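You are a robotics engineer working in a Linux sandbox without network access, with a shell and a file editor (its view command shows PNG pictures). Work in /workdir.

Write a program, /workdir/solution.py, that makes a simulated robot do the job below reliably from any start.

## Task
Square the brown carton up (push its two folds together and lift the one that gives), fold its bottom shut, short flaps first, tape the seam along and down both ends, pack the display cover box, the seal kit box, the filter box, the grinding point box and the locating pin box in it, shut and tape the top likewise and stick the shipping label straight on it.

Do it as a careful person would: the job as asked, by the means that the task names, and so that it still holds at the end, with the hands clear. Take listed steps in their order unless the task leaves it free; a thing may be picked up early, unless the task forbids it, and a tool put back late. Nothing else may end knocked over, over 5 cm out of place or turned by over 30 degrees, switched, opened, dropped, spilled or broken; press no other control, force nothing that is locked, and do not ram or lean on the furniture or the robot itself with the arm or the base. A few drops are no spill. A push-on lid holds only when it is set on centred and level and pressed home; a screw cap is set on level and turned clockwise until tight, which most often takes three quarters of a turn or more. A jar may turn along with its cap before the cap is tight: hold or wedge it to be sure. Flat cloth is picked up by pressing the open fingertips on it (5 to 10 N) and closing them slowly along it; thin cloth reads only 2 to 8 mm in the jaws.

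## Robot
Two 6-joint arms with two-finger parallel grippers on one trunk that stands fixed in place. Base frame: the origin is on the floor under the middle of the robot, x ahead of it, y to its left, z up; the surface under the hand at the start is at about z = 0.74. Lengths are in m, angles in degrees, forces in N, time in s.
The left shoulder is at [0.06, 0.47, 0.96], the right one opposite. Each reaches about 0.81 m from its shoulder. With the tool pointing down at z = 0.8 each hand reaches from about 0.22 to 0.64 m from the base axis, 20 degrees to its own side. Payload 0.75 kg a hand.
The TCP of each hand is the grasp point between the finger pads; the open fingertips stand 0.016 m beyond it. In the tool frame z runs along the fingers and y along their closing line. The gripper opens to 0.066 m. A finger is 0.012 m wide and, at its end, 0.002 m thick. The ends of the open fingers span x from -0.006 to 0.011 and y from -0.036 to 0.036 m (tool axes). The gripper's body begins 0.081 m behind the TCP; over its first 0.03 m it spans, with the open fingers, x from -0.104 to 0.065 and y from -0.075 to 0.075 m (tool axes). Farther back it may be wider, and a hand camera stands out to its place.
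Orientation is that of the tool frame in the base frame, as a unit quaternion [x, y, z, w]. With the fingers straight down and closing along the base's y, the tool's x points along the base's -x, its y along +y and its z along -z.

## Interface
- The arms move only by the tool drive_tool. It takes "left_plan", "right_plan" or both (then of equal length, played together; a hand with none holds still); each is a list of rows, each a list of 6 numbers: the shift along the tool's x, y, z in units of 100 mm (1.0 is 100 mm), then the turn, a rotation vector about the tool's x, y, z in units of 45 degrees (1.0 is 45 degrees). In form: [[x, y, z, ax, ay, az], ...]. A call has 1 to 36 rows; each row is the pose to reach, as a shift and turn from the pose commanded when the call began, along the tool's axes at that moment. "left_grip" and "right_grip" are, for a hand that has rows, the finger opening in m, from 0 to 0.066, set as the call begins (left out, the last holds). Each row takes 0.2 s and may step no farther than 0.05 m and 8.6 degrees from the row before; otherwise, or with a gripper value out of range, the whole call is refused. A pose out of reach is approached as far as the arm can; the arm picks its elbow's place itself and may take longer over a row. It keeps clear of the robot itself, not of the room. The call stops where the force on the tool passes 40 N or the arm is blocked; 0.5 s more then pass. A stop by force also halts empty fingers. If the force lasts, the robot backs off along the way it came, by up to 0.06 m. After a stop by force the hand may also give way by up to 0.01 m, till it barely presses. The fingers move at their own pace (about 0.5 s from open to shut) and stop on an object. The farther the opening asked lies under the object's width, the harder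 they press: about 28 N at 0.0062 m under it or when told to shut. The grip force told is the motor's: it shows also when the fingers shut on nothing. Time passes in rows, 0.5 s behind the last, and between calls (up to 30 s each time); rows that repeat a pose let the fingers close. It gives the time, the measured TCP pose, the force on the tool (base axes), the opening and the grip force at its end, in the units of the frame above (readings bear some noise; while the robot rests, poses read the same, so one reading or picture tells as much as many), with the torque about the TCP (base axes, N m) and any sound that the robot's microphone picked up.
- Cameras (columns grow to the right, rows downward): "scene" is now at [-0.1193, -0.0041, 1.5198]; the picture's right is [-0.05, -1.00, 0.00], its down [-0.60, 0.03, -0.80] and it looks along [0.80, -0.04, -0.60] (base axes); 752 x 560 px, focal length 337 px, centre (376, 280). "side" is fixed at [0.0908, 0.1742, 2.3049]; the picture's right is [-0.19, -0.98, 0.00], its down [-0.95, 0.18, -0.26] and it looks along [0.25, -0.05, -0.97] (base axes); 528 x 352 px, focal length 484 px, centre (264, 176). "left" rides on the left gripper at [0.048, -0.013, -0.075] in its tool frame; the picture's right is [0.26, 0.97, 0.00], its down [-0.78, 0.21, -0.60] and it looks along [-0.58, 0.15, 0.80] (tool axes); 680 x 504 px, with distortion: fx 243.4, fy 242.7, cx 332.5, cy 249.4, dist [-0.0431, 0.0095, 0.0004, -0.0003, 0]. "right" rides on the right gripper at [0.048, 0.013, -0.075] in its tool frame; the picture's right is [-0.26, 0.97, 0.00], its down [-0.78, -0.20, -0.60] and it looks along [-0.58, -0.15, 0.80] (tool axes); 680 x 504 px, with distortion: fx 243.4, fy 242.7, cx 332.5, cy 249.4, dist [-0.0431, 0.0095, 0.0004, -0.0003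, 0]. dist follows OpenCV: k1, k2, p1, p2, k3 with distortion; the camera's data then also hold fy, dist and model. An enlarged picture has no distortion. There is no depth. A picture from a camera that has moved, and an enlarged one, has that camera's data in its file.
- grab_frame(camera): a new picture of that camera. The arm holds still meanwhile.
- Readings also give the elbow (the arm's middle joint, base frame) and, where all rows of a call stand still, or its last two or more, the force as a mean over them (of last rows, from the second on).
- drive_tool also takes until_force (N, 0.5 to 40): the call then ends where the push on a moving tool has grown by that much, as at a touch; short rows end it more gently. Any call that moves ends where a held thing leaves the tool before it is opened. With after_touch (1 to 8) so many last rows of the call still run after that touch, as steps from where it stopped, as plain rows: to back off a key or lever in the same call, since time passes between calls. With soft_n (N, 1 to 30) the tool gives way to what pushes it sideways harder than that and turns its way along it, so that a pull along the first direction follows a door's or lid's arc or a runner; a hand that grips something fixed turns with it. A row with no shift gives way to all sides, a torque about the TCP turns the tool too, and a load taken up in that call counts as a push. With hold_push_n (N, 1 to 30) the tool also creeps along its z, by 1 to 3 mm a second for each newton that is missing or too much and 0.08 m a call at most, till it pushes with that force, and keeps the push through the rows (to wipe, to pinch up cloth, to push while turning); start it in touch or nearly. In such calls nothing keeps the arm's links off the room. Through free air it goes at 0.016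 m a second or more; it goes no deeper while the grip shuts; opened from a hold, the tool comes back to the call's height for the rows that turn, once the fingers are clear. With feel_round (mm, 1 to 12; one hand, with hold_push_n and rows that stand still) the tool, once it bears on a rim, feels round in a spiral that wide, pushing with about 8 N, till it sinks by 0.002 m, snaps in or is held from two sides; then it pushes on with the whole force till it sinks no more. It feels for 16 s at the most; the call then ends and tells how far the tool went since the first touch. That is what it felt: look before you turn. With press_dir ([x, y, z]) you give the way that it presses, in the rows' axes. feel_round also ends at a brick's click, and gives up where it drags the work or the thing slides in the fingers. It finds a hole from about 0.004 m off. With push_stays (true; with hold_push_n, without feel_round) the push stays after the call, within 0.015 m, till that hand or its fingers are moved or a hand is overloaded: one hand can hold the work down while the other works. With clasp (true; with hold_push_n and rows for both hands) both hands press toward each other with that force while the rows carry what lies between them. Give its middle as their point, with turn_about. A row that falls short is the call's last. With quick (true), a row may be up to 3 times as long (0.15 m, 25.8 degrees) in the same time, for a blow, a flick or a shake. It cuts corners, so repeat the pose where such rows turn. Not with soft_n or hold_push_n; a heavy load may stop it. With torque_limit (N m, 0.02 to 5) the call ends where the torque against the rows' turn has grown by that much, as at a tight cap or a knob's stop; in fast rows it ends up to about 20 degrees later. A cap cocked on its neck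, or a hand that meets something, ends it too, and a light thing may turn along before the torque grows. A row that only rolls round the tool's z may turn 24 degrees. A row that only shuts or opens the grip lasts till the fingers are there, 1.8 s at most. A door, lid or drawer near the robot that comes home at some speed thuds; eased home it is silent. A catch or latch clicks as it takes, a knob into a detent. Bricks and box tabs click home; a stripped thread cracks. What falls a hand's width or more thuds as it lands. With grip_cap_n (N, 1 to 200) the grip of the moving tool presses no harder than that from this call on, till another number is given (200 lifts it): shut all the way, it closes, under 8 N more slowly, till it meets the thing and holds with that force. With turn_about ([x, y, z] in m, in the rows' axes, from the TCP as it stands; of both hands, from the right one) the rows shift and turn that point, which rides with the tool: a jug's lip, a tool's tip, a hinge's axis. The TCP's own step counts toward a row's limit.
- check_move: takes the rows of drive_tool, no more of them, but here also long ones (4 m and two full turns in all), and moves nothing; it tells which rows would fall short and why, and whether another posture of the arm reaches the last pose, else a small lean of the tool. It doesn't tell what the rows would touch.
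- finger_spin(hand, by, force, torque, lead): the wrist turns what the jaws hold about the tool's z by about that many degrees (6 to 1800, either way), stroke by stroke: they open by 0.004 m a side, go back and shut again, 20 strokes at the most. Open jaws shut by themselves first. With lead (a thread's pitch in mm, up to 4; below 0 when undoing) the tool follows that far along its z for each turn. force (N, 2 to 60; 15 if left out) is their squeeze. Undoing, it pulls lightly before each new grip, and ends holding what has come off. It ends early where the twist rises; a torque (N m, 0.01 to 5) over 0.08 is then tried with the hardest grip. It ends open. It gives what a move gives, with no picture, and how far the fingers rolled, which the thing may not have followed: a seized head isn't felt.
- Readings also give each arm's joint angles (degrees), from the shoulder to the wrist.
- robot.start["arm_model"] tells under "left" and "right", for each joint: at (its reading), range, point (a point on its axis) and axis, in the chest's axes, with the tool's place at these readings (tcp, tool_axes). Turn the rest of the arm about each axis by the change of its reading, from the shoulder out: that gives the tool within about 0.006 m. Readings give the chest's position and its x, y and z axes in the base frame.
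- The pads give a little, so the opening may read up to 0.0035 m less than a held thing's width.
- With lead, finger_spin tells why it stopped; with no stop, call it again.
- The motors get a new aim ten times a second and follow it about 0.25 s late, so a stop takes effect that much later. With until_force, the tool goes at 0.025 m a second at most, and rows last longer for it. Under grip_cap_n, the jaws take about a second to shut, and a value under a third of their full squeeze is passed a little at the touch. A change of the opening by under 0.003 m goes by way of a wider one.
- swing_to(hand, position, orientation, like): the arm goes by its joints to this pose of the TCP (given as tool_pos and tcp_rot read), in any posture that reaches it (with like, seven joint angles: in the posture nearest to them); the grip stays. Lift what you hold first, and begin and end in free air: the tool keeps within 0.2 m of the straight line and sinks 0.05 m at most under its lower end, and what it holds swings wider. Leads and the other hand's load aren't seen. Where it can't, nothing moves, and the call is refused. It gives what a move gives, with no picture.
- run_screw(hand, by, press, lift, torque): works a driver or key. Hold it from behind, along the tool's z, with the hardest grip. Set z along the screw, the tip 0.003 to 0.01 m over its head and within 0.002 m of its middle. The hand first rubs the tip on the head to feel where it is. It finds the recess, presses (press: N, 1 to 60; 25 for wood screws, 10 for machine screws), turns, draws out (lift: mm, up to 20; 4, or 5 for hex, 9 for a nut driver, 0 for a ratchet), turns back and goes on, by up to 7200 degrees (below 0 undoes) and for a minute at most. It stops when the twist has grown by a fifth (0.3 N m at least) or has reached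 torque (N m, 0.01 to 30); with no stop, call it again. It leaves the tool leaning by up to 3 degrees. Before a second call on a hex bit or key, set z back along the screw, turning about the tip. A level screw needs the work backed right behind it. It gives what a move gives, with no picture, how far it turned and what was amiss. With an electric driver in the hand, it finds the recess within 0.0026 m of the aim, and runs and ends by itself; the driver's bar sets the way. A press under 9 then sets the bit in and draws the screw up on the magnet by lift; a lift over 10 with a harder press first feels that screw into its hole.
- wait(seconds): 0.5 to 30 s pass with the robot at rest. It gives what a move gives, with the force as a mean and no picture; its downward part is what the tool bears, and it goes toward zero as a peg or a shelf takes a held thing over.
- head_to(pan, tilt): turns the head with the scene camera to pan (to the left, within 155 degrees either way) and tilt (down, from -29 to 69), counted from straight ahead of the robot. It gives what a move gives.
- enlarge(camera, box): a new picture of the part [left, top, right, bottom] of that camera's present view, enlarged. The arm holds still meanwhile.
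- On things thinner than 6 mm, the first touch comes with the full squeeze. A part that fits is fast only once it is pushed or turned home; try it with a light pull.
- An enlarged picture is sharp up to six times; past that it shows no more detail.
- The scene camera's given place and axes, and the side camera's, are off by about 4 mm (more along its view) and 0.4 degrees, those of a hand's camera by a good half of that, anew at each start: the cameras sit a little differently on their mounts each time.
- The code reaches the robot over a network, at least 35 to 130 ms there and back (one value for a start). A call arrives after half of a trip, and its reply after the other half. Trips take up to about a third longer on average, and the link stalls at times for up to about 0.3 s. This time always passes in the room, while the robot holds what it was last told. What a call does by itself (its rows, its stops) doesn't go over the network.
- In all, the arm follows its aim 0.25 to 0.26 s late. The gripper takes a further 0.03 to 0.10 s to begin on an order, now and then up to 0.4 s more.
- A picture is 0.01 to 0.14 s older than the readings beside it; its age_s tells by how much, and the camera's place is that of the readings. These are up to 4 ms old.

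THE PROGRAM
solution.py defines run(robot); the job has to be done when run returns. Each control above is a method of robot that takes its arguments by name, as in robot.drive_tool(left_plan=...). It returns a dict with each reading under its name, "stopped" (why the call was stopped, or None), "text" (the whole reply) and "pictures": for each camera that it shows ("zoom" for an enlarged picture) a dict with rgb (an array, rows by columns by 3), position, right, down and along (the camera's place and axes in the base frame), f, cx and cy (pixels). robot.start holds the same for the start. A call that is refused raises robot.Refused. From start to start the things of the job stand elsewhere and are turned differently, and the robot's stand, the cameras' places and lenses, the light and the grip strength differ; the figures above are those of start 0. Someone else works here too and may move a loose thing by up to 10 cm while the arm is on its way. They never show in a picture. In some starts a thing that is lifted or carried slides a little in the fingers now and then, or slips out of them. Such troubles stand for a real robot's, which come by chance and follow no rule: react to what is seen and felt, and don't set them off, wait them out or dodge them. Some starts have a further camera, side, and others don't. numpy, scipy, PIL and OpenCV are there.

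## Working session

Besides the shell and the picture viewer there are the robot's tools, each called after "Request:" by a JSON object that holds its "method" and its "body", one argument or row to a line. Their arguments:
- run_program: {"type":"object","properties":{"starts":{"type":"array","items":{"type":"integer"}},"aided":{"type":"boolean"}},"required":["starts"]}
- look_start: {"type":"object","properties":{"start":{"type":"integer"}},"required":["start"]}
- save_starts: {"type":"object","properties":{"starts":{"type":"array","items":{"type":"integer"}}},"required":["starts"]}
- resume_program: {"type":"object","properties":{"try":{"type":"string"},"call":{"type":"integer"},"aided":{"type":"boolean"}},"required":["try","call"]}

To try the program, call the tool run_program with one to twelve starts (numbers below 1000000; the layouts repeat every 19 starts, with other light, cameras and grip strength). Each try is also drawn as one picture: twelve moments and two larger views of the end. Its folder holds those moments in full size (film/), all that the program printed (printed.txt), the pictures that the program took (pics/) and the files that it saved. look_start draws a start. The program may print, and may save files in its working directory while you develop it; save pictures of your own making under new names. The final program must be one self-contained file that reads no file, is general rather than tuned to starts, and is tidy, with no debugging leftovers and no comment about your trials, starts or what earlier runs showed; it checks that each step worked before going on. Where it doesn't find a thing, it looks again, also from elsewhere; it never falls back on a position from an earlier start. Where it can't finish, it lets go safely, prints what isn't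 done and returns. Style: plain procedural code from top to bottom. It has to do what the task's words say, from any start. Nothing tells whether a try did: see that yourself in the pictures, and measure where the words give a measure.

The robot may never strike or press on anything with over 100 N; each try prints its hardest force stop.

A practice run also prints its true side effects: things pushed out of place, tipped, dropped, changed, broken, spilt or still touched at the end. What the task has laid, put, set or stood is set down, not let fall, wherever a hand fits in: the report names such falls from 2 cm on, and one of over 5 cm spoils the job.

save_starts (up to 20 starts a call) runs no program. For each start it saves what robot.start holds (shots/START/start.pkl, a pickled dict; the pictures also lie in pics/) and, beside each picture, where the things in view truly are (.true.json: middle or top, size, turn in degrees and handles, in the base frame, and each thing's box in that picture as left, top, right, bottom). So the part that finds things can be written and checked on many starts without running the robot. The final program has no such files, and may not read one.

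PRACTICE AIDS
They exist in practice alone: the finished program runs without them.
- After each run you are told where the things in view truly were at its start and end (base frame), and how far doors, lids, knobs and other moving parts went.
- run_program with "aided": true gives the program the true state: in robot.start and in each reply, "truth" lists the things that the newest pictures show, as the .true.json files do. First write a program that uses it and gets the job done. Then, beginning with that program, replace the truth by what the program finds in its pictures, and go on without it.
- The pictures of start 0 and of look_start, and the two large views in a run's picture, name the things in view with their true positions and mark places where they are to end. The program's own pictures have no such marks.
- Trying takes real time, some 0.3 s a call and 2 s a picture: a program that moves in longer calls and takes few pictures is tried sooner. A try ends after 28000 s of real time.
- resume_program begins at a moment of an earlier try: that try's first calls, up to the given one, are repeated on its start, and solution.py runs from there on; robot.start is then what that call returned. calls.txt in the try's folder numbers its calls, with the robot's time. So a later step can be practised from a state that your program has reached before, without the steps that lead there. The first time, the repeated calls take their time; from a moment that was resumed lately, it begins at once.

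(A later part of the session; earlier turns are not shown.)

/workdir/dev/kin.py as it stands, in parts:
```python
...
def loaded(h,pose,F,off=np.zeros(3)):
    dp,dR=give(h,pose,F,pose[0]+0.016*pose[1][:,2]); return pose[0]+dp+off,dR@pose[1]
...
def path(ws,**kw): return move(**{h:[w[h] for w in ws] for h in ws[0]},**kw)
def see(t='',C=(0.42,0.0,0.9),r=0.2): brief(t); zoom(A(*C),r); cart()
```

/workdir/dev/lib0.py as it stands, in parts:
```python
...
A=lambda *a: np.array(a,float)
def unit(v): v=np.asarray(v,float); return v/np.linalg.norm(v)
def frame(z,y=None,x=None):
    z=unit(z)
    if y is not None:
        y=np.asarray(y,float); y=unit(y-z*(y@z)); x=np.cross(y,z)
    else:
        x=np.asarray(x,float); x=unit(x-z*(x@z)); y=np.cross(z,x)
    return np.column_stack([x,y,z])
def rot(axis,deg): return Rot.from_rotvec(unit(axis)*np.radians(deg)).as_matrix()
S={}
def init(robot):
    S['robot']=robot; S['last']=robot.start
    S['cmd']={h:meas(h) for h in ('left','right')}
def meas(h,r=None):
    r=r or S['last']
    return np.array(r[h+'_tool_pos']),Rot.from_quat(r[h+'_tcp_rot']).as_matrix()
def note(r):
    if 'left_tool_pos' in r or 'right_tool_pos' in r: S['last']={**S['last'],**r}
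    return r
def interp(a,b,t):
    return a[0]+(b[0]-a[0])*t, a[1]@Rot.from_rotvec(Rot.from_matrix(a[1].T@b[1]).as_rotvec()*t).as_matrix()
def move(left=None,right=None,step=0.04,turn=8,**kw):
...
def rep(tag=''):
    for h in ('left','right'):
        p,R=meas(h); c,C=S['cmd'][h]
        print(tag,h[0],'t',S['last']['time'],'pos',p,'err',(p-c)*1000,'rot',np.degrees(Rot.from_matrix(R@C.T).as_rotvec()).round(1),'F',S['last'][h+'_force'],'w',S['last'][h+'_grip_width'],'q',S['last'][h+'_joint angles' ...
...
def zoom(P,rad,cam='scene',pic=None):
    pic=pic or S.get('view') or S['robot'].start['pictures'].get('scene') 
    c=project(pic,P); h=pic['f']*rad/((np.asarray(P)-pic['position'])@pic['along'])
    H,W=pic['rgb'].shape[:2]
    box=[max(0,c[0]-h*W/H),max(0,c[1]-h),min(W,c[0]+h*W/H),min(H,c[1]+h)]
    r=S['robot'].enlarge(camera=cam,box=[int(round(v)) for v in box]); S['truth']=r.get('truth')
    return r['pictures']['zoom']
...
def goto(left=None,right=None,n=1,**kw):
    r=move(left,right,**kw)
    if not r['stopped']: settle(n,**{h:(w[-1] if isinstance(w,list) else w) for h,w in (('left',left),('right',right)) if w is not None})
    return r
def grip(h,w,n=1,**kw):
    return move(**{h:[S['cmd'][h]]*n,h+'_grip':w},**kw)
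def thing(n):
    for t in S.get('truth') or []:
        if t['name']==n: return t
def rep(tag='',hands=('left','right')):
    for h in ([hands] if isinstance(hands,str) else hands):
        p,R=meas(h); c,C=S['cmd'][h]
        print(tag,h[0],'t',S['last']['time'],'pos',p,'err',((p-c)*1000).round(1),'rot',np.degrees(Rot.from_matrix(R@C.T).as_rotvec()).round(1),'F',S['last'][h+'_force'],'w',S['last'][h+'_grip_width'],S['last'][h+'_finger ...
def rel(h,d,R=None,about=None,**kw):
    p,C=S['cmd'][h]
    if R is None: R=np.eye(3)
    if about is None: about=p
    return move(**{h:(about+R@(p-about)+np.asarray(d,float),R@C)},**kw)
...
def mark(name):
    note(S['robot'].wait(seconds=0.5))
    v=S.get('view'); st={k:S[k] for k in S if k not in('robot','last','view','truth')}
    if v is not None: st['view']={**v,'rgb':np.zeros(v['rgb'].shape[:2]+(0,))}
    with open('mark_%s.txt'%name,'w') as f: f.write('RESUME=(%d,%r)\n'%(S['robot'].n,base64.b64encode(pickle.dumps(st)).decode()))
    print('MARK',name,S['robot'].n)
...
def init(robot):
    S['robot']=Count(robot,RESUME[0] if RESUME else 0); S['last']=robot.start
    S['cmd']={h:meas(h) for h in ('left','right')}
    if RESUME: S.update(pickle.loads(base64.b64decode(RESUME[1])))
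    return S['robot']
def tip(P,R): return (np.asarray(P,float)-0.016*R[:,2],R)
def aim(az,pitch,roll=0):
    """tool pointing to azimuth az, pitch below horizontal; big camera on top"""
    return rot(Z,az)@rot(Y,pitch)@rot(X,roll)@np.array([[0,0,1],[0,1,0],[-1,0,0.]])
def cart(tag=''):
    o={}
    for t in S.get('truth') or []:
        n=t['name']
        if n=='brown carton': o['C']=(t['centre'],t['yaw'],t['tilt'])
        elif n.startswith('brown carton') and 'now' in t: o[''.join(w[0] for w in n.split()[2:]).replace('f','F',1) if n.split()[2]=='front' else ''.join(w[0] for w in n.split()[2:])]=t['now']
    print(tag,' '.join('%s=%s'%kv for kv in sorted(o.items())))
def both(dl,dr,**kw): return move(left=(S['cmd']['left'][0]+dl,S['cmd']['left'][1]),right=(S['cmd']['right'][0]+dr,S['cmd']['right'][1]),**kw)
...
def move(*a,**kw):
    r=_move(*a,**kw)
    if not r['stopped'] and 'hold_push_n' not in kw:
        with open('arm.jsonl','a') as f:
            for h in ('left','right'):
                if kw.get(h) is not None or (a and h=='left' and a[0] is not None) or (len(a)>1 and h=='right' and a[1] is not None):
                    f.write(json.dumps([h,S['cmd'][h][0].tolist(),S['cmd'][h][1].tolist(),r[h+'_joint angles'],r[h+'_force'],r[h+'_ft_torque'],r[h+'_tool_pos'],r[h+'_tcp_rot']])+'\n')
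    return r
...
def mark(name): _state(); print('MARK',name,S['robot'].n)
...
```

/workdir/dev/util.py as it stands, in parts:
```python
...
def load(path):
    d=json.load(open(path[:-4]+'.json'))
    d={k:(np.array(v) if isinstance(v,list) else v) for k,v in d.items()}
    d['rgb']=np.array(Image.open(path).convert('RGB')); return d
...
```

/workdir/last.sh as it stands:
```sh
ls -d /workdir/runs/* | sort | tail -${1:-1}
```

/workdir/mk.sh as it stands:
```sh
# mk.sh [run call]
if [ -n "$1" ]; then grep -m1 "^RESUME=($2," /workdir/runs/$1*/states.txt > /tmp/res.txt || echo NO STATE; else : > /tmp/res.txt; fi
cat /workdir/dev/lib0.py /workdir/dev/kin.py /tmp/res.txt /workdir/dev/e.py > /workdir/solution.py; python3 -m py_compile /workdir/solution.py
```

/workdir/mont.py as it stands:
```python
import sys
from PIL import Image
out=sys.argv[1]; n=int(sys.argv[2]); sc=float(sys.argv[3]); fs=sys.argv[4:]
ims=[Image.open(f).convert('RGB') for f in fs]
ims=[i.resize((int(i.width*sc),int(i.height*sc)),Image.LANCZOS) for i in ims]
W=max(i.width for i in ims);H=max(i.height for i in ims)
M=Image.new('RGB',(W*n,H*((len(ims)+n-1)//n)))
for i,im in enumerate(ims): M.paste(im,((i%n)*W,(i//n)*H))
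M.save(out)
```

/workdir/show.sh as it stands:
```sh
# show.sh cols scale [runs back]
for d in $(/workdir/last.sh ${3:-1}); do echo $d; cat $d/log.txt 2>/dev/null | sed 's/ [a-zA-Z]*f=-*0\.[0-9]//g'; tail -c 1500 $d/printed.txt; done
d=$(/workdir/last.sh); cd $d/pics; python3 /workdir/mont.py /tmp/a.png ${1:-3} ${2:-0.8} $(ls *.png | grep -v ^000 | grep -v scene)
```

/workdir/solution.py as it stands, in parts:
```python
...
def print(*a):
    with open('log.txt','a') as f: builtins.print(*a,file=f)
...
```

View /tmp/a.png

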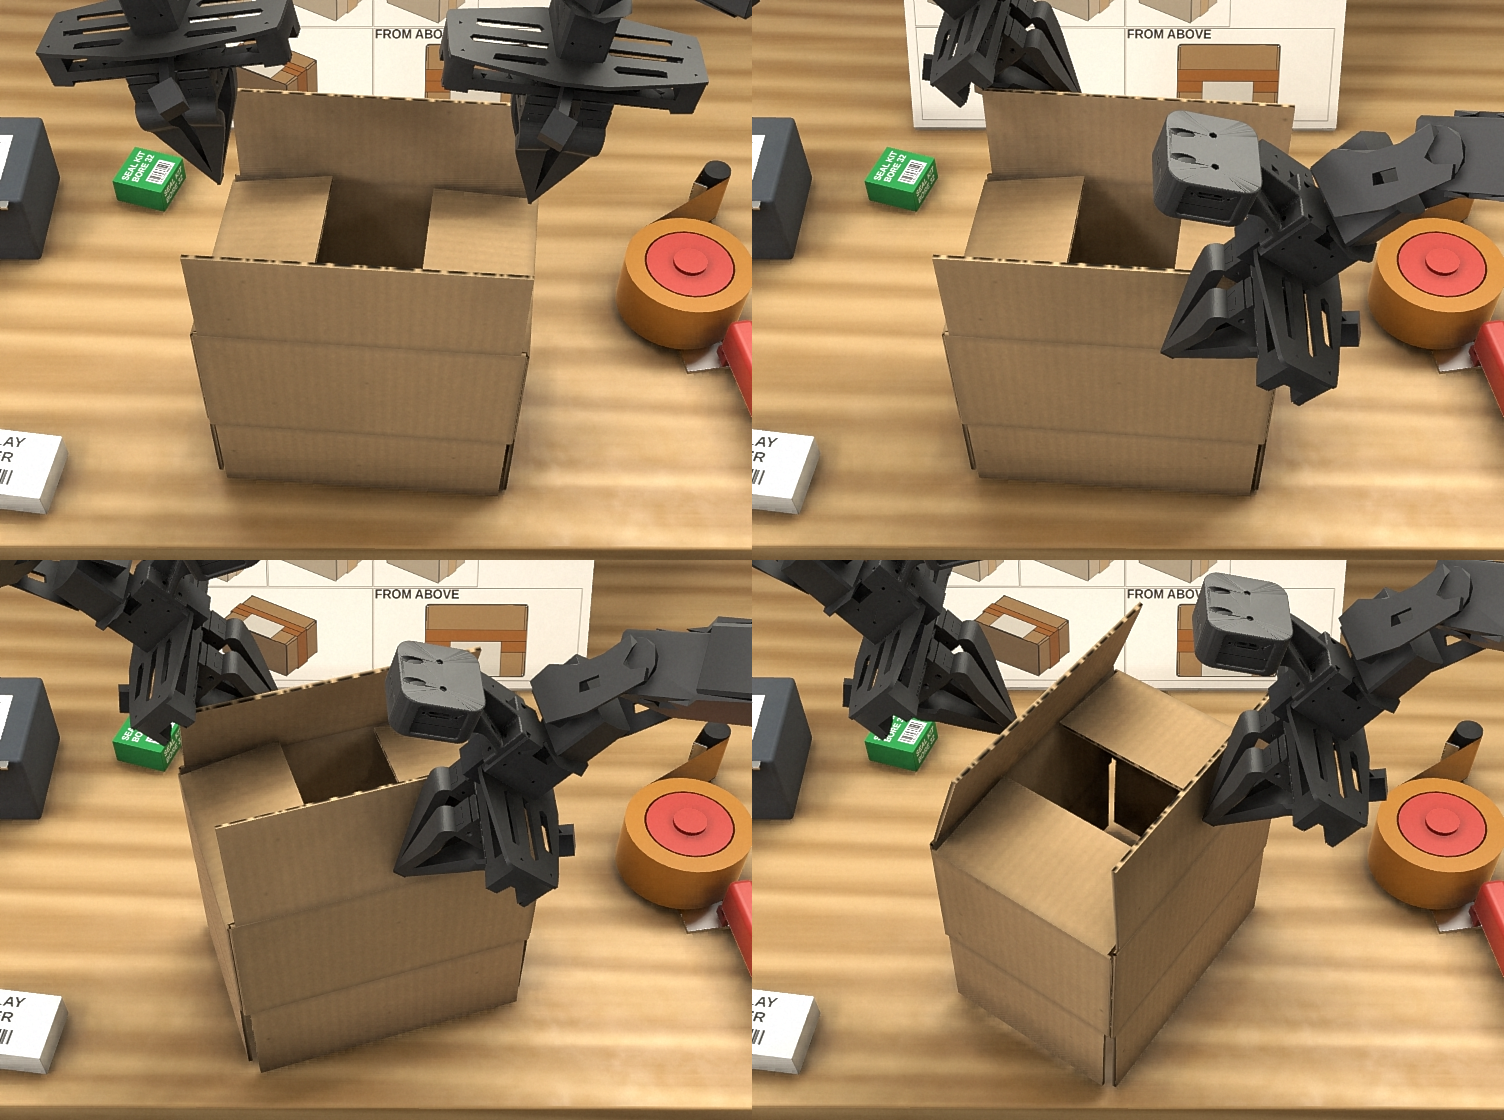

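```bash
cd /workdir && sed -n '/^def run/,$p' runs/007_start2/solution.py; cat dev/gunlib.py; cat runs/007_start2/log.txt 2>/dev/null | head -30; python3 - <<'E'
import json
for t in json.load(open('/workdir/shots/2/pics/000_scene.true.json')) if True else []:
    print(t)
E
```

```text
def run(robot):
    robot=init(robot)
    sw('right',(A(0.3,-0.5,0.95),D)); head(-12,48)
    g=thing('red tape gun'); print(g)
    u=rot(Z,g['yaw'])@X; v=np.cross(Z,u); H=A(*g['handles'][0])
    R=frame(-Z,y=v)
    P=H-u*0.02+A(0,0,-0.005)
    goto(right=(P+Z*0.07,R),right_grip=0.05); goto(right=(P,R),n=2); rep('at','right')
    grip('right',0); rep('grip','right')
    p=S['cmd']['right'][0]; N=p+u*0.262
    move(right=[(N+rot(v,a)@(p-N)*(1+a/1500),R) for a in range(0,81,5)],step=0.02); rep('up','right')
    rel('right',[-0.1,0,0.08],step=0.02)
    goto(left=(A(0.42,0.19,0.85),frame(A(0.2,-0.4,-1),x=-X)),left_grip=0)
    move(left=(A(0.42,0.19,0.745),frame(A(0.2,-0.4,-1),x=-X))); rep('hold','left')
    R=rot(X,30)@D; off=A(0,-0.037,0.252)
    T=A(0.40,0.0,0.80)
    goto(right=(T-R@off,R),step=0.02); rep('over','right'); zoom(T,0.12); truth()
    mark('a')
    rel('right',[0,0,-0.03],step=0.01); rep('dn','right')
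    for i in range(3):
        rel('right',[0,0,-0.01],step=0.01); rep('dn','right')
    zoom(T-0.04*Z,0.12); print(thing('red tape gun'))
    for i in range(4):
        rel('right',[0,-0.025,0],step=0.01); rep('go','right')
        if i%2: zoom(T-0.04*Z-0.05*Y,0.12); print(thing('red tape gun'))
    mark('b')
    for i in range(3):
        rel('right',[0,0,0.03],step=0.01); rep('up','right')
        zoom(T-0.0*Z-0.05*Y,0.12); print(thing('red tape gun'))
    print([t['name'] for t in S['truth']])
def gun(tag,T=None,rad=0.2):
    p,R=meas('right')
    zoom(p+R[:,2]*0.12 if T is None else T,rad); g=thing('red tape gun')
    if 'handles' in g:
        d=A(*g['centre'])-g['handles'][0]
        print(tag,'dir',d,'side angle',np.degrees(np.arcsin(d[0]/0.093)).round(1),'tool',np.degrees(np.arcsin(R[0,2])).round(1),'yaw',g['yaw'],'tilt',g['tilt'],'handle-tcp',R.T@(g['handles'][0]-p),'foot',g['foot_top_z'][0])
    else: print(tag,g)
{'name': 'red tape gun', 'centre': [0.489, -0.276, 0.769], 'size': [0.307, 0.125, 0.058], 'yaw': 10.0, 'tilt': 0, 'foot_top_z': [0.74, 0.798], 'handles': [[0.4, -0.309, 0.769]]}
at r t 8.8 pos [ 0.3797 -0.3147  0.7609] err [-5.  -3.  -6.7] rot [-0.8  1.2 -0.2] F [0.8, -0.4, -1.2] w 0.0499 0.1 q [ 26.  26. 119.  -1.  36.  17.]
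grip r t 10.0 pos [ 0.3797 -0.3145  0.761 ] err [-5.  -2.8 -6.6] rot [-0.6  1.2 -0.4] F [0.2, 0.6, -0.1] w 0.023 33.0 q [ 26.  26. 119.  -0.  36.  17.]
up r t 17.0 pos [ 0.5655 -0.277   1.0159] err [-30.   -2.5 -23.5] rot [-0.6  2.1 -0. ] F [-4.5, -1.3, -3.9] w 0.0216 33.8 q [ 21.  52.  15.   0. 115.  11.]
hold l t 23.1 pos [0.4256 0.1849 0.7634] err [ 5.6 -5.1 18.4] rot [-1.2 -1.3 -0.5] F [-9.2, 7.3, 24.7] w 0.0 25.7 q [ 33.  32. 112.  43.  19.  -5.]
over r t 26.8 pos [ 0.3944 -0.096   1.0359] err [-31.4  -9.2 -26.5] rot [-2.3  1.8  0.1] F [-6.1, -3.8, -5.8] w 0.0216 32.6 q [39. 15. 80. 25. 67. 33.]
 {'name': 'brown carton', 'centre': [0.469, 0.122, 0.742], 'size': [0.22, 0.101, 0.004], 'yaw': -90.0, 'tilt': 0, 'foot_top_z': [0.74, 0.744]}
 {'name': 'brown carton inside', 'top': [0.424, 0.122, 0.818], 'size': [0.208, 0.138], 'yaw': -90.0}
 {'name': 'shipping label', 'centre': [0.6, 0.37, 0.815], 'size': [0.076, 0.114, 0.0], 'yaw': -90.0, 'tilt': 0, 'foot_top_z': [0.814, 0.816]}
 {'name': 'brown carton left wall', 'centre': [0.469, 0.157, 0.748], 'axis': [-1.0, 0.0, 0.0], 'pivot': [0.469, 0.082, 0.749], 'now': 2.0}
 {'name': 'brown carton left bottom flap', 'centre': [0.384, 0.157, 0.748], 'axis': [0.0, -1.0, 0.04], 'pivot': [0.422, 0.157, 0.748], 'now': 0.0}
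 {'name': 'brown carton front bottom flap', 'centre': [0.38, 0.122, 0.742], 'axis': [0.0, 1.0, 0.0], 'pivot': [0.418, 0.122, 0.742], 'now': 0.2}
 {'name': 'brown carton left top flap', 'centre': [0.554, 0.156, 0.748], 'axis': [0.0, 1.0, -0.04], 'pivot': [0.516, 0.157, 0.748], 'now': 0.0}
 {'name': 'red tape gun', 'centre': [0.41, -0.022, 0.935], 'size': [0.307, 0.125, 0.058], 'yaw': 87.0, 'tilt': 84, 'foot_top_z': [0.768, 1.102]}
 {'name': 'brown carton front top flap', 'centre': [0.558, 0.121, 0.742], 'axis': [0.0, -1.0, 0.0], 'pivot': [0.52, 0.121, 0.742], 'now': -0.0}
 {'name': 'brown carton back wall', 'centre': [0.469, -0.028, 0.751], 'axis': [-1.0, 0.0, 0.0], 'pivot': [0.468, -0.138, 0.749], 'now': 178.0}
 {'name': 'brown carton back bottom flap', 'centre': [0.38, -0.028, 0.751], 'axis': [0.0, -1.0, 0.0], 'pivot': [0.418, -0.028, 0.751], 'now': 0.0}
MARK a 18
dn r t 29.2 pos [ 0.3965 -0.0941  1.0136] err [-29.3  -7.3 -18.8] rot [-1.5  1.   0.3] F [0.3, 1.4, 0.4] w 0.0216 33.4 q [39. 15. 84. 26. 63. 31.]
dn r t 30.2 pos [ 0.3979 -0.0913  1.0117] err [-27.9  -4.5 -10.7] rot [-0.3  0.6  0. ] F [1.0, 0.3, 5.1] w 0.0216 32.9 q [39. 15. 85. 27. 61. 30.]
dn r t 31.1 pos [ 0.3985 -0.0898  1.0072] err [-27.3  -3.   -5.2] rot [ 0.4 -0.   0. ] F [0.7, 0.2, 8.0] w 0.0216 33.1 q [39. 15. 86. 28. 59. 29.]
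dn r t 32.1 pos [ 0.398  -0.0894  0.9963] err [-27.8  -2.6  -6.1] rot [ 0.5  0.2 -0. ] F [0.2, 0.6, 3.8] w 0.0218 33.1 q [39. 16. 87. 29. 57. 28.]
{'name': 'red tape gun', 'centre': [0.426, -0.004, 0.908], 'size': [0.307, 0.125, 0.058], 'yaw': 74.0, 'tilt': 73, 'foot_top_z': [0.744, 1.073], 'handles': [[0.415, -0.071, 0.975]]}
go r t 33.3 pos [ 0.3968 -0.1158  0.9773] err [-29.   -4.  -25.1] rot [-1.5  1.4  0.4] F [5.6, 5.3, -1.4] w 0.0218 32.9 q [37. 15. 92. 29. 58. 24.]
go r t 34.5 pos [ 0.3966 -0.1409  0.9777] err [-29.2  -4.1 -24.7] rot [-1.6  1.7  0.3] F [5.5, 4.9, -0.7] w 0.0218 32.5 q [34. 12. 96. 30. 58. 21.]
{'name': 'red tape gun', 'centre': [0.448, -0.061, 0.899], 'size': [0.307, 0.125, 0.058], 'yaw': 52.0, 'tilt': 60, 'foot_top_z': [0.742, 1.055], 'handles': [[0.416, -0.125, 0.962]]}
go r t 35.7 pos [ 0.3966 -0.1656  0.9783] err [-29.2  -3.8 -24.1] rot [-1.5  1.7  0.3] F [7.1, 5.5, -2.2] w 0.0218 33.3 q [31. 10. 99. 31. 59. 18.]
go r t 36.8 pos [ 0.3973 -0.1914  0.9786] err [-28.5  -4.6 -23.8] rot [-1.4  1.7  0.4] F [5.9, 3.4, -1.6] w 0.0218 33.1 q [ 28.   8. 102.  32.  60.  14.]
{'name': 'red tape gun', 'centre': [0.449, -0.113, 0.899], 'size': [0.307, 0.125, 0.058], 'yaw': 53.0, 'tilt': 60, 'foot_top_z': [0.742, 1.056], 'handles': [[0.417, -0.176, 0.962]]}
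MARK b 30
time_s
things
```

```bash
cd /workdir && cat > dev/e.py <<'E'
def box():
    t=thing('brown carton inside'); l=-rot(Z,t['yaw'])@X
    return A(*t['top'][:2],0.0),l
def run(robot):
    robot=init(robot)
    Cc=A(0.4095,0.0065,0.913); l=unit(A(0.017,0.223,0)); w=np.cross(l,Z)
    def P(a,r=0.045,tilt=45,out=0.0,up=0.006):
        o={}
        for h,s in (('left',1),('right',-1)):
            d=np.cos(np.radians(a))*Z-s*l*np.sin(np.radians(a)); n=s*l*np.cos(np.radians(a))+Z*np.sin(np.radians(a))
            R=rot(w,-s*tilt)@frame(-Z,y=l)
            o[h]=tip(Cc+s*l*0.11+r*d+n*(0.0055+out)+up*Z+0.008*w,R)
        return o
    g=P(0,out=0.05)
    both(0.03*Y+0.1*Z,-0.03*Y+0.1*Z,left_grip=0,right_grip=0)
    path([g])
    path([P(a,tilt=np.interp(a,[0,60,155],[45,40,8]),r=np.interp(a,[90,155],[0.045,0.042]),up=np.interp(a,[0,100],[0.006,0.002])) for a in (0,20,40,60,80,100,115,130,145,155)],step=0.015); see(155)
    note(robot.wait(seconds=15))
    both(0.15*Z+0.02*Y,0.15*Z-0.02*Y); see('back'); mark('short')
    C,l=box(); w=np.cross(l,Z); print(C,l)
    move(left=(A(0.35,0.25,1.05),D))
    R=rot(w,15)@frame(-Z,y=w); G=C-w*0.073+0.98*Z
    goto(right=(G+0.06*Z,R),right_grip=0.04); goto(right=(G,R)); grip('right',0); see('grip'); rep('','right')
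    yaw=np.degrees(np.arctan2(l[1],l[0])); turn=180-yaw; T=A(0.39,-0.04,0)
    p0,R0=S['cmd']['right']
    move(right=[(C+(T-C)*k+rot(Z,turn*k)@(p0-C),rot(Z,turn*k)@R0) for k in np.linspace(0,1,13)[1:]]); see('turned'); rep('','right')
    grip('right',0.04); rel('right',[0,-0.0,0.06]); see('off'); mark('yawed')
    C,l=box(); w=np.cross(l,Z); print(C,l)
    if w[1]<0: w=-w
    l=np.cross(w,Z); Cc=C+0.917*Z
    def Q(a,r=0.05,tilt=45,out=0.0,up=0.006):
        o={}
        for h,s in (('left',1),('right',-1)):
            d=np.cos(np.radians(a))*Z-s*w*np.sin(np.radians(a)); n=s*w*np.cos(np.radians(a))+Z*np.sin(np.radians(a))
            R=rot(l,-s*tilt)@frame(-Z,y=w)
            o[h]=tip(Cc+s*w*0.075+r*d+n*(0.0055+out)+up*Z+0.008*l,R)
        return o
    g=Q(0,out=0.04)
    path([{h:(g[h][0]+0.09*Z,g[h][1]) for h in H},g],left_grip=0,right_grip=0); see('pre')
    path([Q(a,up=np.interp(a,[0,90],[0.006,0.0])) for a in range(0,91,15)],step=0.015); see(90)
    both(-0.005*Z,-0.005*Z); see(); note(robot.wait(seconds=30))
    both(0.07*Z+0.04*Y,0.07*Z-0.04*Y); see('back'); mark('long')
E
./mk.sh 025 65
```

```text
(no output)
```

Request:
{"method": "resume_program", "body": {
  "try": "025_start2",
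  "call": 65,
  "aided": true
}}

```text
start 2: the program ran to its end; ended at 142 s after 28 calls; force stops 0; side effects: none; picture: runs/028_start2/film.png
truly, at the start (base frame, m): brown carton middle [0.465, 0.125, 0.742], turned -90.0 degrees; display cover box middle [0.344, 0.31, 0.752], turned -98.0 degrees; brown carton inside top [0.42, 0.125, 0.818], turned -90.0 degrees; seal kit box middle [0.67, 0.221, 0.752], turned -18.0 degrees; filter box middle [0.489, 0.428, 0.758], turned -147.0 degrees; grinding point box middle [0.357, 0.568, 0.751], turned 152.0 degrees; locating pin box middle [0.484, -0.443, 0.754], turned -180.0 degrees; shipping label middle [0.6, 0.37, 0.815], turned -90.0 degrees; brown carton back bottom flap middle [0.376, -0.025, 0.751], turned to 0.0 degrees (shut 90.0, open 0.0); brown carton back wall middle [0.465, -0.025, 0.751], turned to 178.0 degrees (shut 90.0, open 0.0); brown carton front bottom flap middle [0.376, 0.125, 0.742], turned to 0.0 degrees (shut 90.0, open 0.0); brown carton left bottom flap middle [0.38, 0.16, 0.748], turned to 0.0 degrees (shut 90.0, open 0.0); brown carton left wall middle [0.465, 0.16, 0.748], turned to 2.0 degrees (shut 90.0, open 0.0); brown carton back top flap middle [0.554, -0.025, 0.751], turned to 0.0 degrees (shut 90.0, open 0.0); label feeder middle [0.626, 0.37, 0.777], turned -90.0 degrees; brown carton front top flap middle [0.554, 0.125, 0.742], turned to 0.0 degrees (shut 90.0, open 0.0)
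truly, at the end (base frame, m): brown carton middle [0.375, -0.116, 0.866], turned 3.0 degrees; display cover box middle [0.344, 0.31, 0.752], turned -98.0 degrees; brown carton inside top [0.371, -0.04, 0.911], turned 3.0 degrees; seal kit box middle [0.67, 0.221, 0.752], turned -18.0 degrees; filter box middle [0.489, 0.428, 0.758], turned -147.0 degrees; grinding point box middle [0.357, 0.568, 0.751], turned 152.0 degrees; locating pin box middle [0.484, -0.443, 0.754], turned -180.0 degrees; shipping label middle [0.6, 0.37, 0.815], turned -90.0 degrees; brown carton front bottom flap middle [0.374, -0.086, 0.94], turned to 53.3 degrees (shut 90.0, open 0.0); brown carton back bottom flap middle [0.375, 0.007, 0.94], turned to 53.3 degrees (shut 90.0, open 0.0); brown carton left bottom flap middle [0.301, -0.045, 0.914], turned to 89.5 degrees (shut 90.0, open 0.0); brown carton back wall middle [0.373, 0.038, 0.866], turned to 92.6 degrees (shut 90.0, open 0.0); brown carton right bottom flap middle [0.448, -0.034, 0.913], turned to 90.4 degrees (shut 90.0, open 0.0); brown carton left wall middle [0.263, -0.045, 0.866], turned to 87.4 degrees (shut 90.0, open 0.0); brown carton right wall middle [0.486, -0.033, 0.866], turned to 87.4 degrees (shut 90.0, open 0.0); brown carton front top flap middle [0.375, -0.116, 0.778], turned to -0.4 degrees (shut 90.0, open 0.0)
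truly, parts that move: brown carton back bottom flap turns from 90 (shut) to 0 (open) degrees: 0 at the start, -1 to 90.3 on the way, 53.3 at the end; brown carton back wall turns from 90 (shut) to 0 (open) degrees: 178 at the start, 90.7 to 178 on the way, 92.6 at the end; brown carton front bottom flap turns from 90 (shut) to 0 (open) degrees: 0 at the start, -1.9 to 90.3 on the way, 53.3 at the end; brown carton left bottom flap turns from 90 (shut) to 0 (open) degrees: 0 at the start, 0 to 140 on the way, 89.5 at the end; brown carton left wall turns from 90 (shut) to 0 (open) degrees: 2 at the start, 2 to 89.3 on the way, 87.4 at the end; brown carton back top flap turns from 90 (shut) to 0 (open) degrees: 0 at the start, 0 to 0 on the way, 0 at the end; brown carton front top flap turns from 90 (shut) to 0 (open) degrees: 0 at the start, -2.3 to 1.5 on the way, -0.4 at the end; brown carton right wall turns from 90 (shut) to 0 (open) degrees: 88.5 at the start, 87.4 to 89.3 on the way, 87.4 at the end
```

```bash
cd /workdir && ./show.sh 3 0.66
```

```text
/workdir/runs/028_start2
155 l [0.4189 0.0904 0.875 ] F[-5.  2.  1.] r [ 0.4061 -0.0748  0.8788] F[-2.  0.  4.]
 C=([0.337, 0.021, 0.867], -94.0, 90) Fbf=-1.5 bw=92.5 lbf=139.9 lw=87.5 rbf=148.5 rw=87.5
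back l [0.4218 0.1106 1.0074] F[ 1. -1. -3.] r [ 0.4085 -0.0992  1.0063] F[ 2.  1. -2.]
 C=([0.333, 0.012, 0.866], -94.0, 90) Fbf=-1.4 bbf=-1.0 bw=91.8 lbf=85.0 lw=88.2 rbf=90.6 rw=88.2
MARK short 72
[0.409 0.007 0.   ] [0.0698 0.9976 0.    ]
grip l [0.3496 0.2479 1.0245] F[ 4. -4.  0.] r [0.3361 0.015  0.9593] F[ 0. -1.  1.]
 C=([0.338, 0.012, 0.867], -89.0, 90) Fbf=-1.9 Ftf=1.4 bbf=-1.0 bw=91.2 lbf=84.9 lw=88.8 rbf=90.6 rw=88.8
 r t 99.0 pos [0.336  0.0111 0.9748] err [  0.2  -3.4 -25.4] rot [-2.7  1.6 -0.2] F [0.0, -0.6, 0.7] w 0.0024 33.0 q [ 58.  33.  60.   7.  76. 151.]
turned l [0.3495 0.2485 1.0245] F[ 3. -4.  1.] r [ 0.3792 -0.1141  0.9749] F[-8. -7. -3.]
 C=([0.38, -0.118, 0.881], 4.0, 94) Fbf=-1.9 Ftf=1.4 bbf=-1.0 bw=92.6 lbf=84.9 lw=87.4 rbf=90.5 rw=87.4
 r t 102.0 pos [ 0.3841 -0.1141  0.9901] err [ -3.5  -0.5 -10.1] rot [-1.1  1.  -0.4] F [-7.6, -7.0, -2.8] w 0.0024 33.5 q [ 43.  36.  51.  12. 106.  45.]
off l [0.3495 0.2487 1.0246] F[ 3. -3. -0.] r [ 0.3818 -0.1128  1.0367] F[-9. -7. -4.]
 C=([0.376, -0.122, 0.866], 5.0, 90) Ftf=1.4 bw=92.6 lbf=84.6 lw=87.4 rbf=90.4 rw=87.4
MARK yawed 84
[ 0.369 -0.045  0.   ] [-0.9962 -0.0872  0.    ]
pre l [0.3667 0.0791 0.9689] F[ 0. -0.  2.] r [ 0.3851 -0.1647  0.9695] F[1. 0. 3.]
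 C=([0.376, -0.122, 0.866], 5.0, 90) Ftf=1.4 bw=92.6 lbf=84.6 lw=87.4 rbf=90.4 rw=87.4
90 l [ 0.3804 -0.0114  0.9198] F[-4.  6.  7.] r [ 0.3907 -0.0776  0.9263] F[ 1. -4. 10.]
 C=([0.386, -0.115, 0.866], 4.0, 90) Fbf=90.3 bbf=85.9 bw=90.7 lbf=90.0 lw=89.3 rbf=90.4 rw=89.3
 l [ 0.381  -0.0133  0.9173] F[-0.  4.  7.] r [ 0.3905 -0.0762  0.9259] F[ 2. -4. 12.]
 C=([0.386, -0.114, 0.866], 4.0, 90) Fbf=90.3 bbf=89.3 bw=90.7 lbf=90.0 lw=89.3 rbf=90.4 rw=89.3
back l [0.3735 0.0207 0.9701] F[ 5. -5. -1.] r [ 0.3751 -0.1091  0.97  ] F[ 2.  2. -2.]
 C=([0.375, -0.116, 0.866], 3.0, 90) Fbf=53.3 bbf=53.3 bw=92.6 lbf=89.5 lw=87.4 rbf=90.4 rw=87.4
MARK long 93
```

View /tmp/a.png

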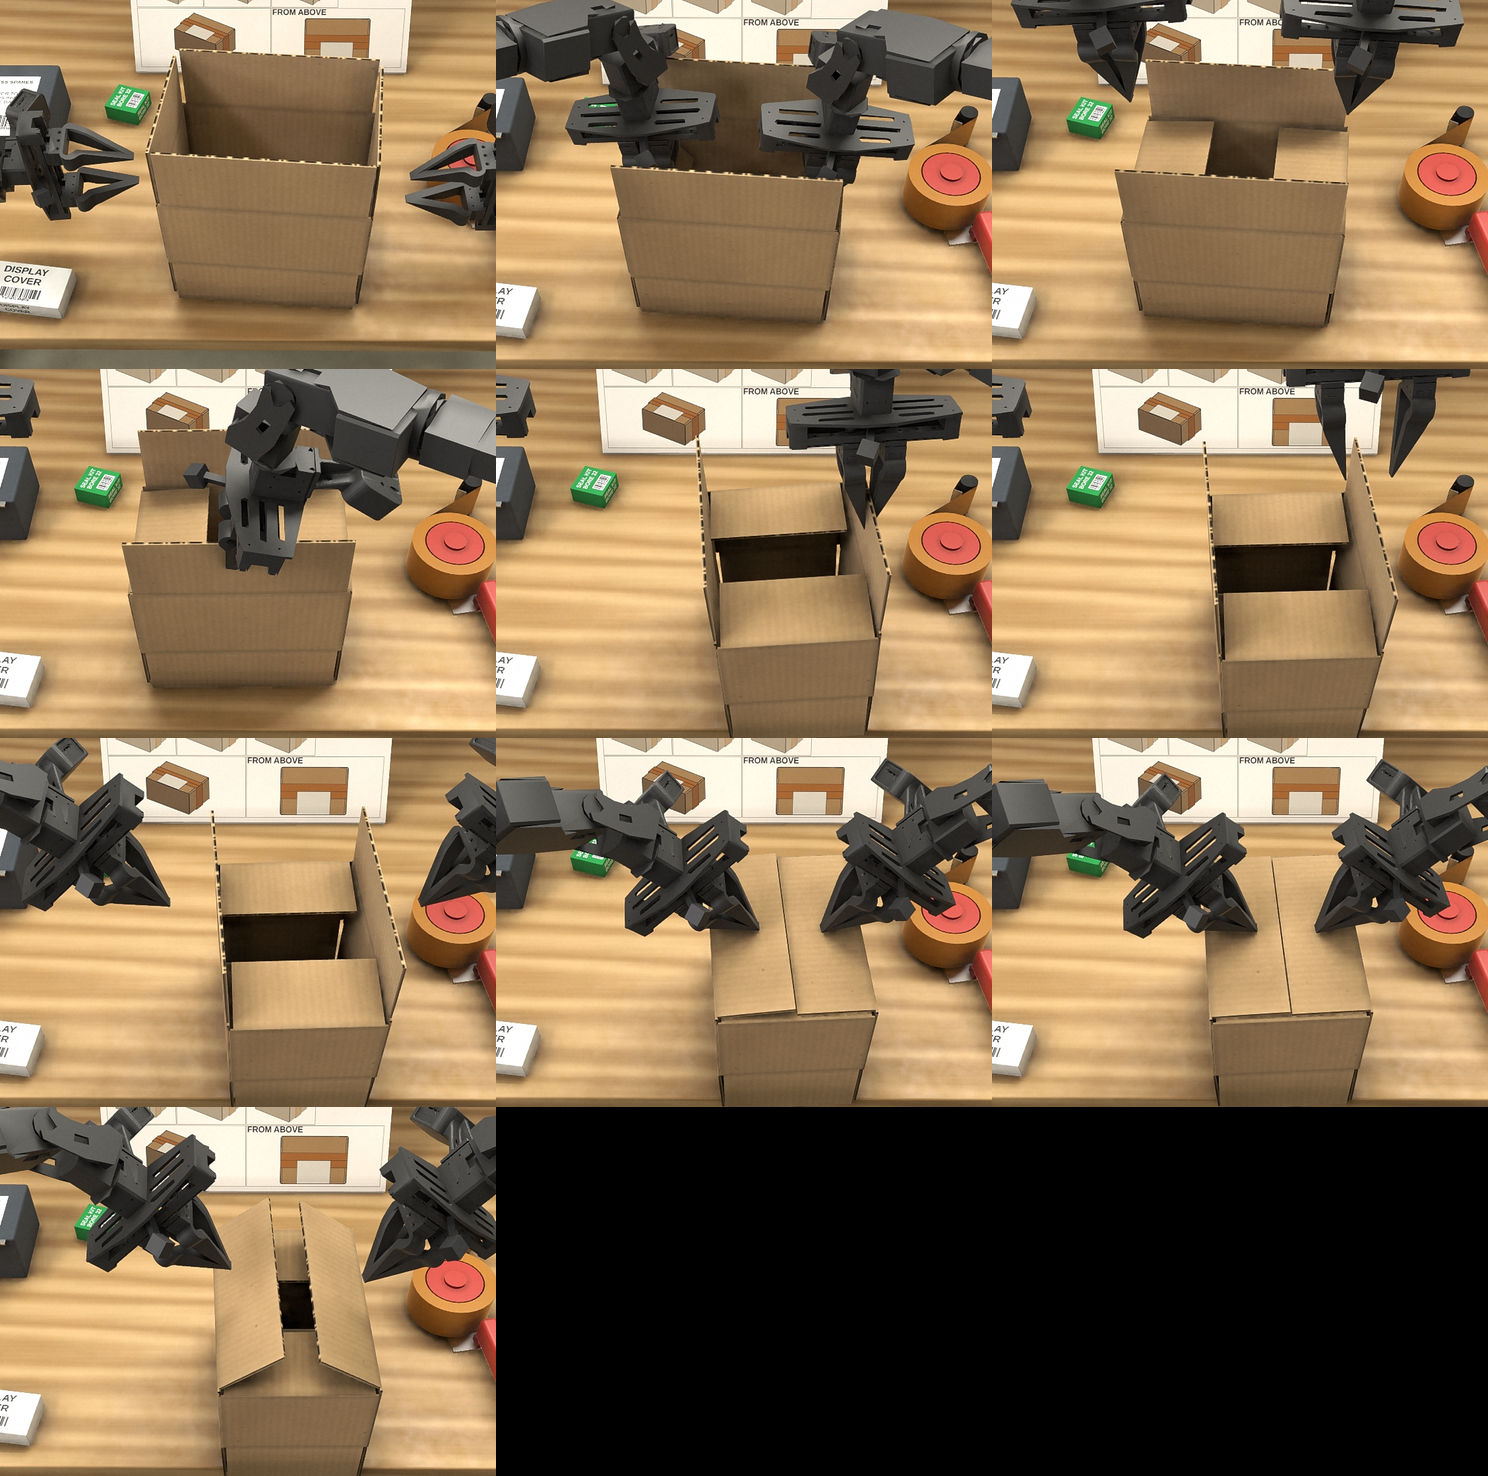

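```bash
cd /workdir && cat >> dev/kin.py <<'E'
def box():
    t=thing('brown carton inside'); l=-rot(Z,t['yaw'])@X
    return A(*t['top'][:2],0.0),l
def gunframe(t,al):
    u=-(np.cos(np.radians(al))*t+np.sin(np.radians(al))*Z); w=np.cross(Z,t); return np.column_stack([u,np.cross(w,u),w])
def tool_in_gun(gam):
    c,s=np.cos(np.radians(gam)),np.sin(np.radians(gam)); return frame(A(c,0,-s),y=A(0,1,0))
ROLLER=A(0.232,-0.037,0)
def gun_pose(Pr,t,al,gam,g):
    G=gunframe(t,al); return Pr+G@(g-ROLLER),G@tool_in_gun(gam)
def gun_true(tag=''):
    g=thing('red tape gun'); p,R=meas('right')
    if g is None: print(tag,'no gun'); return
    if 'handles' not in g: print(tag,g); return
    h=A(*g['handles'][0]); d=A(*g['centre'])-h; v=R[:,1]
    for i in range(3):
        u=unit(d-0.017*v); v=unit(v-u*(u@v))
    G=np.column_stack([u,v,np.cross(u,v)])
    print(tag,'roller',(h+G@ROLLER).round(3),'u',u.round(2),'yaw',g['yaw'],'tilt',g['tilt'],'gam',np.degrees(np.arctan2(-R[:,2]@G[:,2],R[:,2]@u)).round(1),'g',(G.T@(p-h)).round(3),'pry',np.degrees(np.arcsin(u@R[:,1])).round(1),'w',S['last']['right_grip_width'])
    return h,G
def tapes(tag=''):
    for t in S.get('truth') or []:
        if 'tape' in t['name'] and 'gun' not in t['name'] or 'strip' in t['name']: print(tag,t)
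E
cat > dev/e.py <<'E'
def run(robot):
    robot=init(robot)
    C=A(0.371,-0.04,0.921); t=-rot(Z,3)@X
    both(0.07*Z,0.07*Z-0.08*Y)
    RL=aim(-45,50); PL=C+0.07*t
    goto(left=tip(PL+0.07*Z,RL),right=(A(0.42,-0.3,0.9),D),left_grip=0.066,right_grip=0.05)
    off=S['cmd']['left'][0]-tip(PL+0.07*Z,RL)[0]
    move(left=loaded('left',tip(PL,RL),-12*Z,off),step=0.015); see('press',(0.42,-0.08,0.9),0.25); mark('pressed')
    u=rot(Z,10)@X; v=np.cross(Z,u); Hh=A(0.4,-0.309,0.769)
    R=frame(-Z,y=v); P=Hh+u*0.02+A(0,0,-0.005)
    goto(right=(P+Z*0.07,R)); goto(right=(P,R),n=2)
    grip('right',0); rep('grip','right'); S['holding']=True
    p=S['cmd']['right'][0]; N=p+u*0.222
    move(right=[(N+rot(v,a)@(p-N)*(1+a/1500),R) for a in range(0,46,5)],step=0.02); rep('up','right')
    rel('right',[-0.03,0,0.08],step=0.02); zoom(A(0.5,-0.28,0.92),0.2); gun_true('lifted'); mark('lifted')
    p=S['cmd']['right'][0]
    move(right=(p+0.08*Z,rot(Z,-90)@D),step=0.02); zoom(A(0.5,-0.28,0.98),0.2); gun_true('turned')
    T=gun_pose(C-0.16*t-0.04*Z,t,80,50,A(0.02,0,-0.005))
    move(right=(T[0]-0.15*Y,T[1]),step=0.02); rep('side','right'); zoom(A(0.5,-0.15,0.98),0.2); gun_true('side')
    goto(right=T,step=0.02); rep('pre','right'); zoom(A(0.5,-0.05,0.98),0.2); gun_true('pre'); cart(); mark('pre')
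E
./mk.sh 028 93
```

```text
(no output)
```

Request:
{"method": "resume_program", "body": {
  "try": "028_start2",
  "call": 93,
  "aided": true
}}

```text
start 2: the program ran to its end; ended at 166 s after 21 calls; force stops 0; side effects: pk carton back bottom is still touched; pk carton front bottom is still touched; pk gun is still touched; picture: runs/029_start2/film.png
truly, at the start (base frame, m): brown carton middle [0.465, 0.125, 0.742], turned -90.0 degrees; display cover box middle [0.344, 0.31, 0.752], turned -98.0 degrees; brown carton inside top [0.42, 0.125, 0.818], turned -90.0 degrees; seal kit box middle [0.67, 0.221, 0.752], turned -18.0 degrees; filter box middle [0.489, 0.428, 0.758], turned -147.0 degrees; grinding point box middle [0.357, 0.568, 0.751], turned 152.0 degrees; locating pin box middle [0.484, -0.443, 0.754], turned -180.0 degrees; shipping label middle [0.6, 0.37, 0.815], turned -90.0 degrees; brown carton back bottom flap middle [0.376, -0.025, 0.751], turned to 0.0 degrees (shut 90.0, open 0.0); brown carton back wall middle [0.465, -0.025, 0.751], turned to 178.0 degrees (shut 90.0, open 0.0); brown carton front bottom flap middle [0.376, 0.125, 0.742], turned to 0.0 degrees (shut 90.0, open 0.0); brown carton left bottom flap middle [0.38, 0.16, 0.748], turned to 0.0 degrees (shut 90.0, open 0.0); brown carton left wall middle [0.465, 0.16, 0.748], turned to 2.0 degrees (shut 90.0, open 0.0); brown carton back top flap middle [0.554, -0.025, 0.751], turned to 0.0 degrees (shut 90.0, open 0.0); label feeder middle [0.626, 0.37, 0.777], turned -90.0 degrees; brown carton front top flap middle [0.554, 0.125, 0.742], turned to 0.0 degrees (shut 90.0, open 0.0)
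truly, at the end (base frame, m): brown carton middle [0.378, -0.129, 0.866], turned 5.0 degrees; display cover box middle [0.344, 0.31, 0.752], turned -98.0 degrees; brown carton inside top [0.371, -0.053, 0.911], turned 5.0 degrees; seal kit box middle [0.67, 0.221, 0.752], turned -18.0 degrees; filter box middle [0.489, 0.428, 0.758], turned -147.0 degrees; grinding point box middle [0.357, 0.568, 0.751], turned 152.0 degrees; locating pin box middle [0.484, -0.443, 0.754], turned -180.0 degrees; shipping label middle [0.6, 0.37, 0.815], turned -90.0 degrees; brown carton left bottom flap middle [0.301, -0.061, 0.913], turned to 90.1 degrees (shut 90.0, open 0.0); brown carton left wall middle [0.263, -0.062, 0.866], turned to 87.4 degrees (shut 90.0, open 0.0); brown carton back bottom flap middle [0.375, -0.014, 0.917], turned to 90.3 degrees (shut 90.0, open 0.0); brown carton front bottom flap middle [0.375, -0.091, 0.917], turned to 90.3 degrees (shut 90.0, open 0.0); red tape gun middle [0.567, -0.01, 1.012], turned 49.0 degrees; brown carton back wall middle [0.371, 0.024, 0.866], turned to 92.6 degrees (shut 90.0, open 0.0); brown carton right bottom flap middle [0.448, -0.044, 0.913], turned to 90.3 degrees (shut 90.0, open 0.0); brown carton left top flap middle [0.263, -0.062, 0.781], turned to -0.0 degrees (shut 90.0, open 0.0)
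truly, parts that move: brown carton back bottom flap turns from 90 (shut) to 0 (open) degrees: 0 at the start, -1 to 90.3 on the way, 90.3 at the end; brown carton back wall turns from 90 (shut) to 0 (open) degrees: 178 at the start, 90.7 to 178 on the way, 92.6 at the end; brown carton front bottom flap turns from 90 (shut) to 0 (open) degrees: 0 at the start, -1.9 to 90.3 on the way, 90.3 at the end; brown carton left bottom flap turns from 90 (shut) to 0 (open) degrees: 0 at the start, 0 to 140 on the way, 90.1 at the end; brown carton left wall turns from 90 (shut) to 0 (open) degrees: 2 at the start, 2 to 89.3 on the way, 87.4 at the end; brown carton back top flap turns from 90 (shut) to 0 (open) degrees: 0 at the start, 0 to 1.7 on the way, 1.7 at the end; brown carton front top flap turns from 90 (shut) to 0 (open) degrees: 0 at the start, -2.3 to 1.5 on the way, -0.4 at the end; brown carton right wall turns from 90 (shut) to 0 (open) degrees: 88.5 at the start, 87.4 to 89.3 on the way, 87.4 at the end
```

```bash
cd /workdir && ./show.sh 3 0.66
```

```text
/workdir/runs/029_start2
press l [ 0.3011 -0.0428  0.9223] F[-2.  1. 18.] r [ 0.4186 -0.3008  0.8808] F[-0. -0.  1.]
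 C=([0.378, -0.129, 0.866], 5.0, 90) Fbf=90.3 bbf=90.3 bw=92.6 lbf=90.1 lw=87.4 rbf=90.4
MARK pressed 98
grip r t 153.7 pos [ 0.4188 -0.3065  0.7614] err [-7.9 -4.7 -8.1] rot [-0.8  1.5 -0.3] F [-4.0, -3.3, -0.1] w 0.0228 31.8 q [ 25.  30. 110.  -0.  40.  15.]
up r t 156.2 pos [ 0.4781 -0.2921  0.9191] err [ -8.   -0.8 -12.1] rot [-0.6  1.8 -0. ] F [-7.6, -2.8, -3.8] w 0.0216 27.8 q [23. 24. 84.  0. 74. 13.]
lifted roller [ 0.575 -0.311  0.8  ] u [ 0.48  0.08 -0.87] yaw 10.0 tilt 60 gam 32.8 g [ 0.012 -0.002 -0.011] pry 0.3 w 0.0216
MARK lifted 107
turned roller [ 0.427 -0.431  0.905] u [ 0.03 -0.59 -0.81] yaw -87.0 tilt 53 gam 35.7 g [ 0.013 -0.001 -0.011] pry 3.5 w 0.0216
side r t 163.0 pos [ 0.528  -0.1766  1.0809] err [ -2.1   0.1 -15.3] rot [-1.8  1.9  0.5] F [0.7, 0.8, -1.0] w 0.0216 27.9 q [17. 25. 64. 47. 75. 94.]
side roller [ 0.527 -0.132  0.854] u [ 0.16  0.24 -0.96] yaw 52.0 tilt 101 gam 35.2 g [ 0.004  0.003 -0.007] pry 2.6 w 0.0216
pre r t 166.2 pos [ 0.5331 -0.0266  1.0939] err [  4.5  -0.4 -26.1] rot [-2.2  2.3 -0.3] F [3.6, 1.6, -1.4] w 0.0216 27.8 q [ 32.  47.  24.  39.  76. 117.]
pre roller [0.545 0.025 0.869] u [ 0.22  0.26 -0.94] yaw 49.0 tilt 102 gam 35.0 g [ 0.005  0.003 -0.007] pry 3.8 w 0.0216
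 C=([0.378, -0.129, 0.866], 5.0, 90) Fbf=90.3 bbf=90.3 bw=92.6 lbf=90.1 lw=87.4 rbf=90.3
MARK pre 114
```

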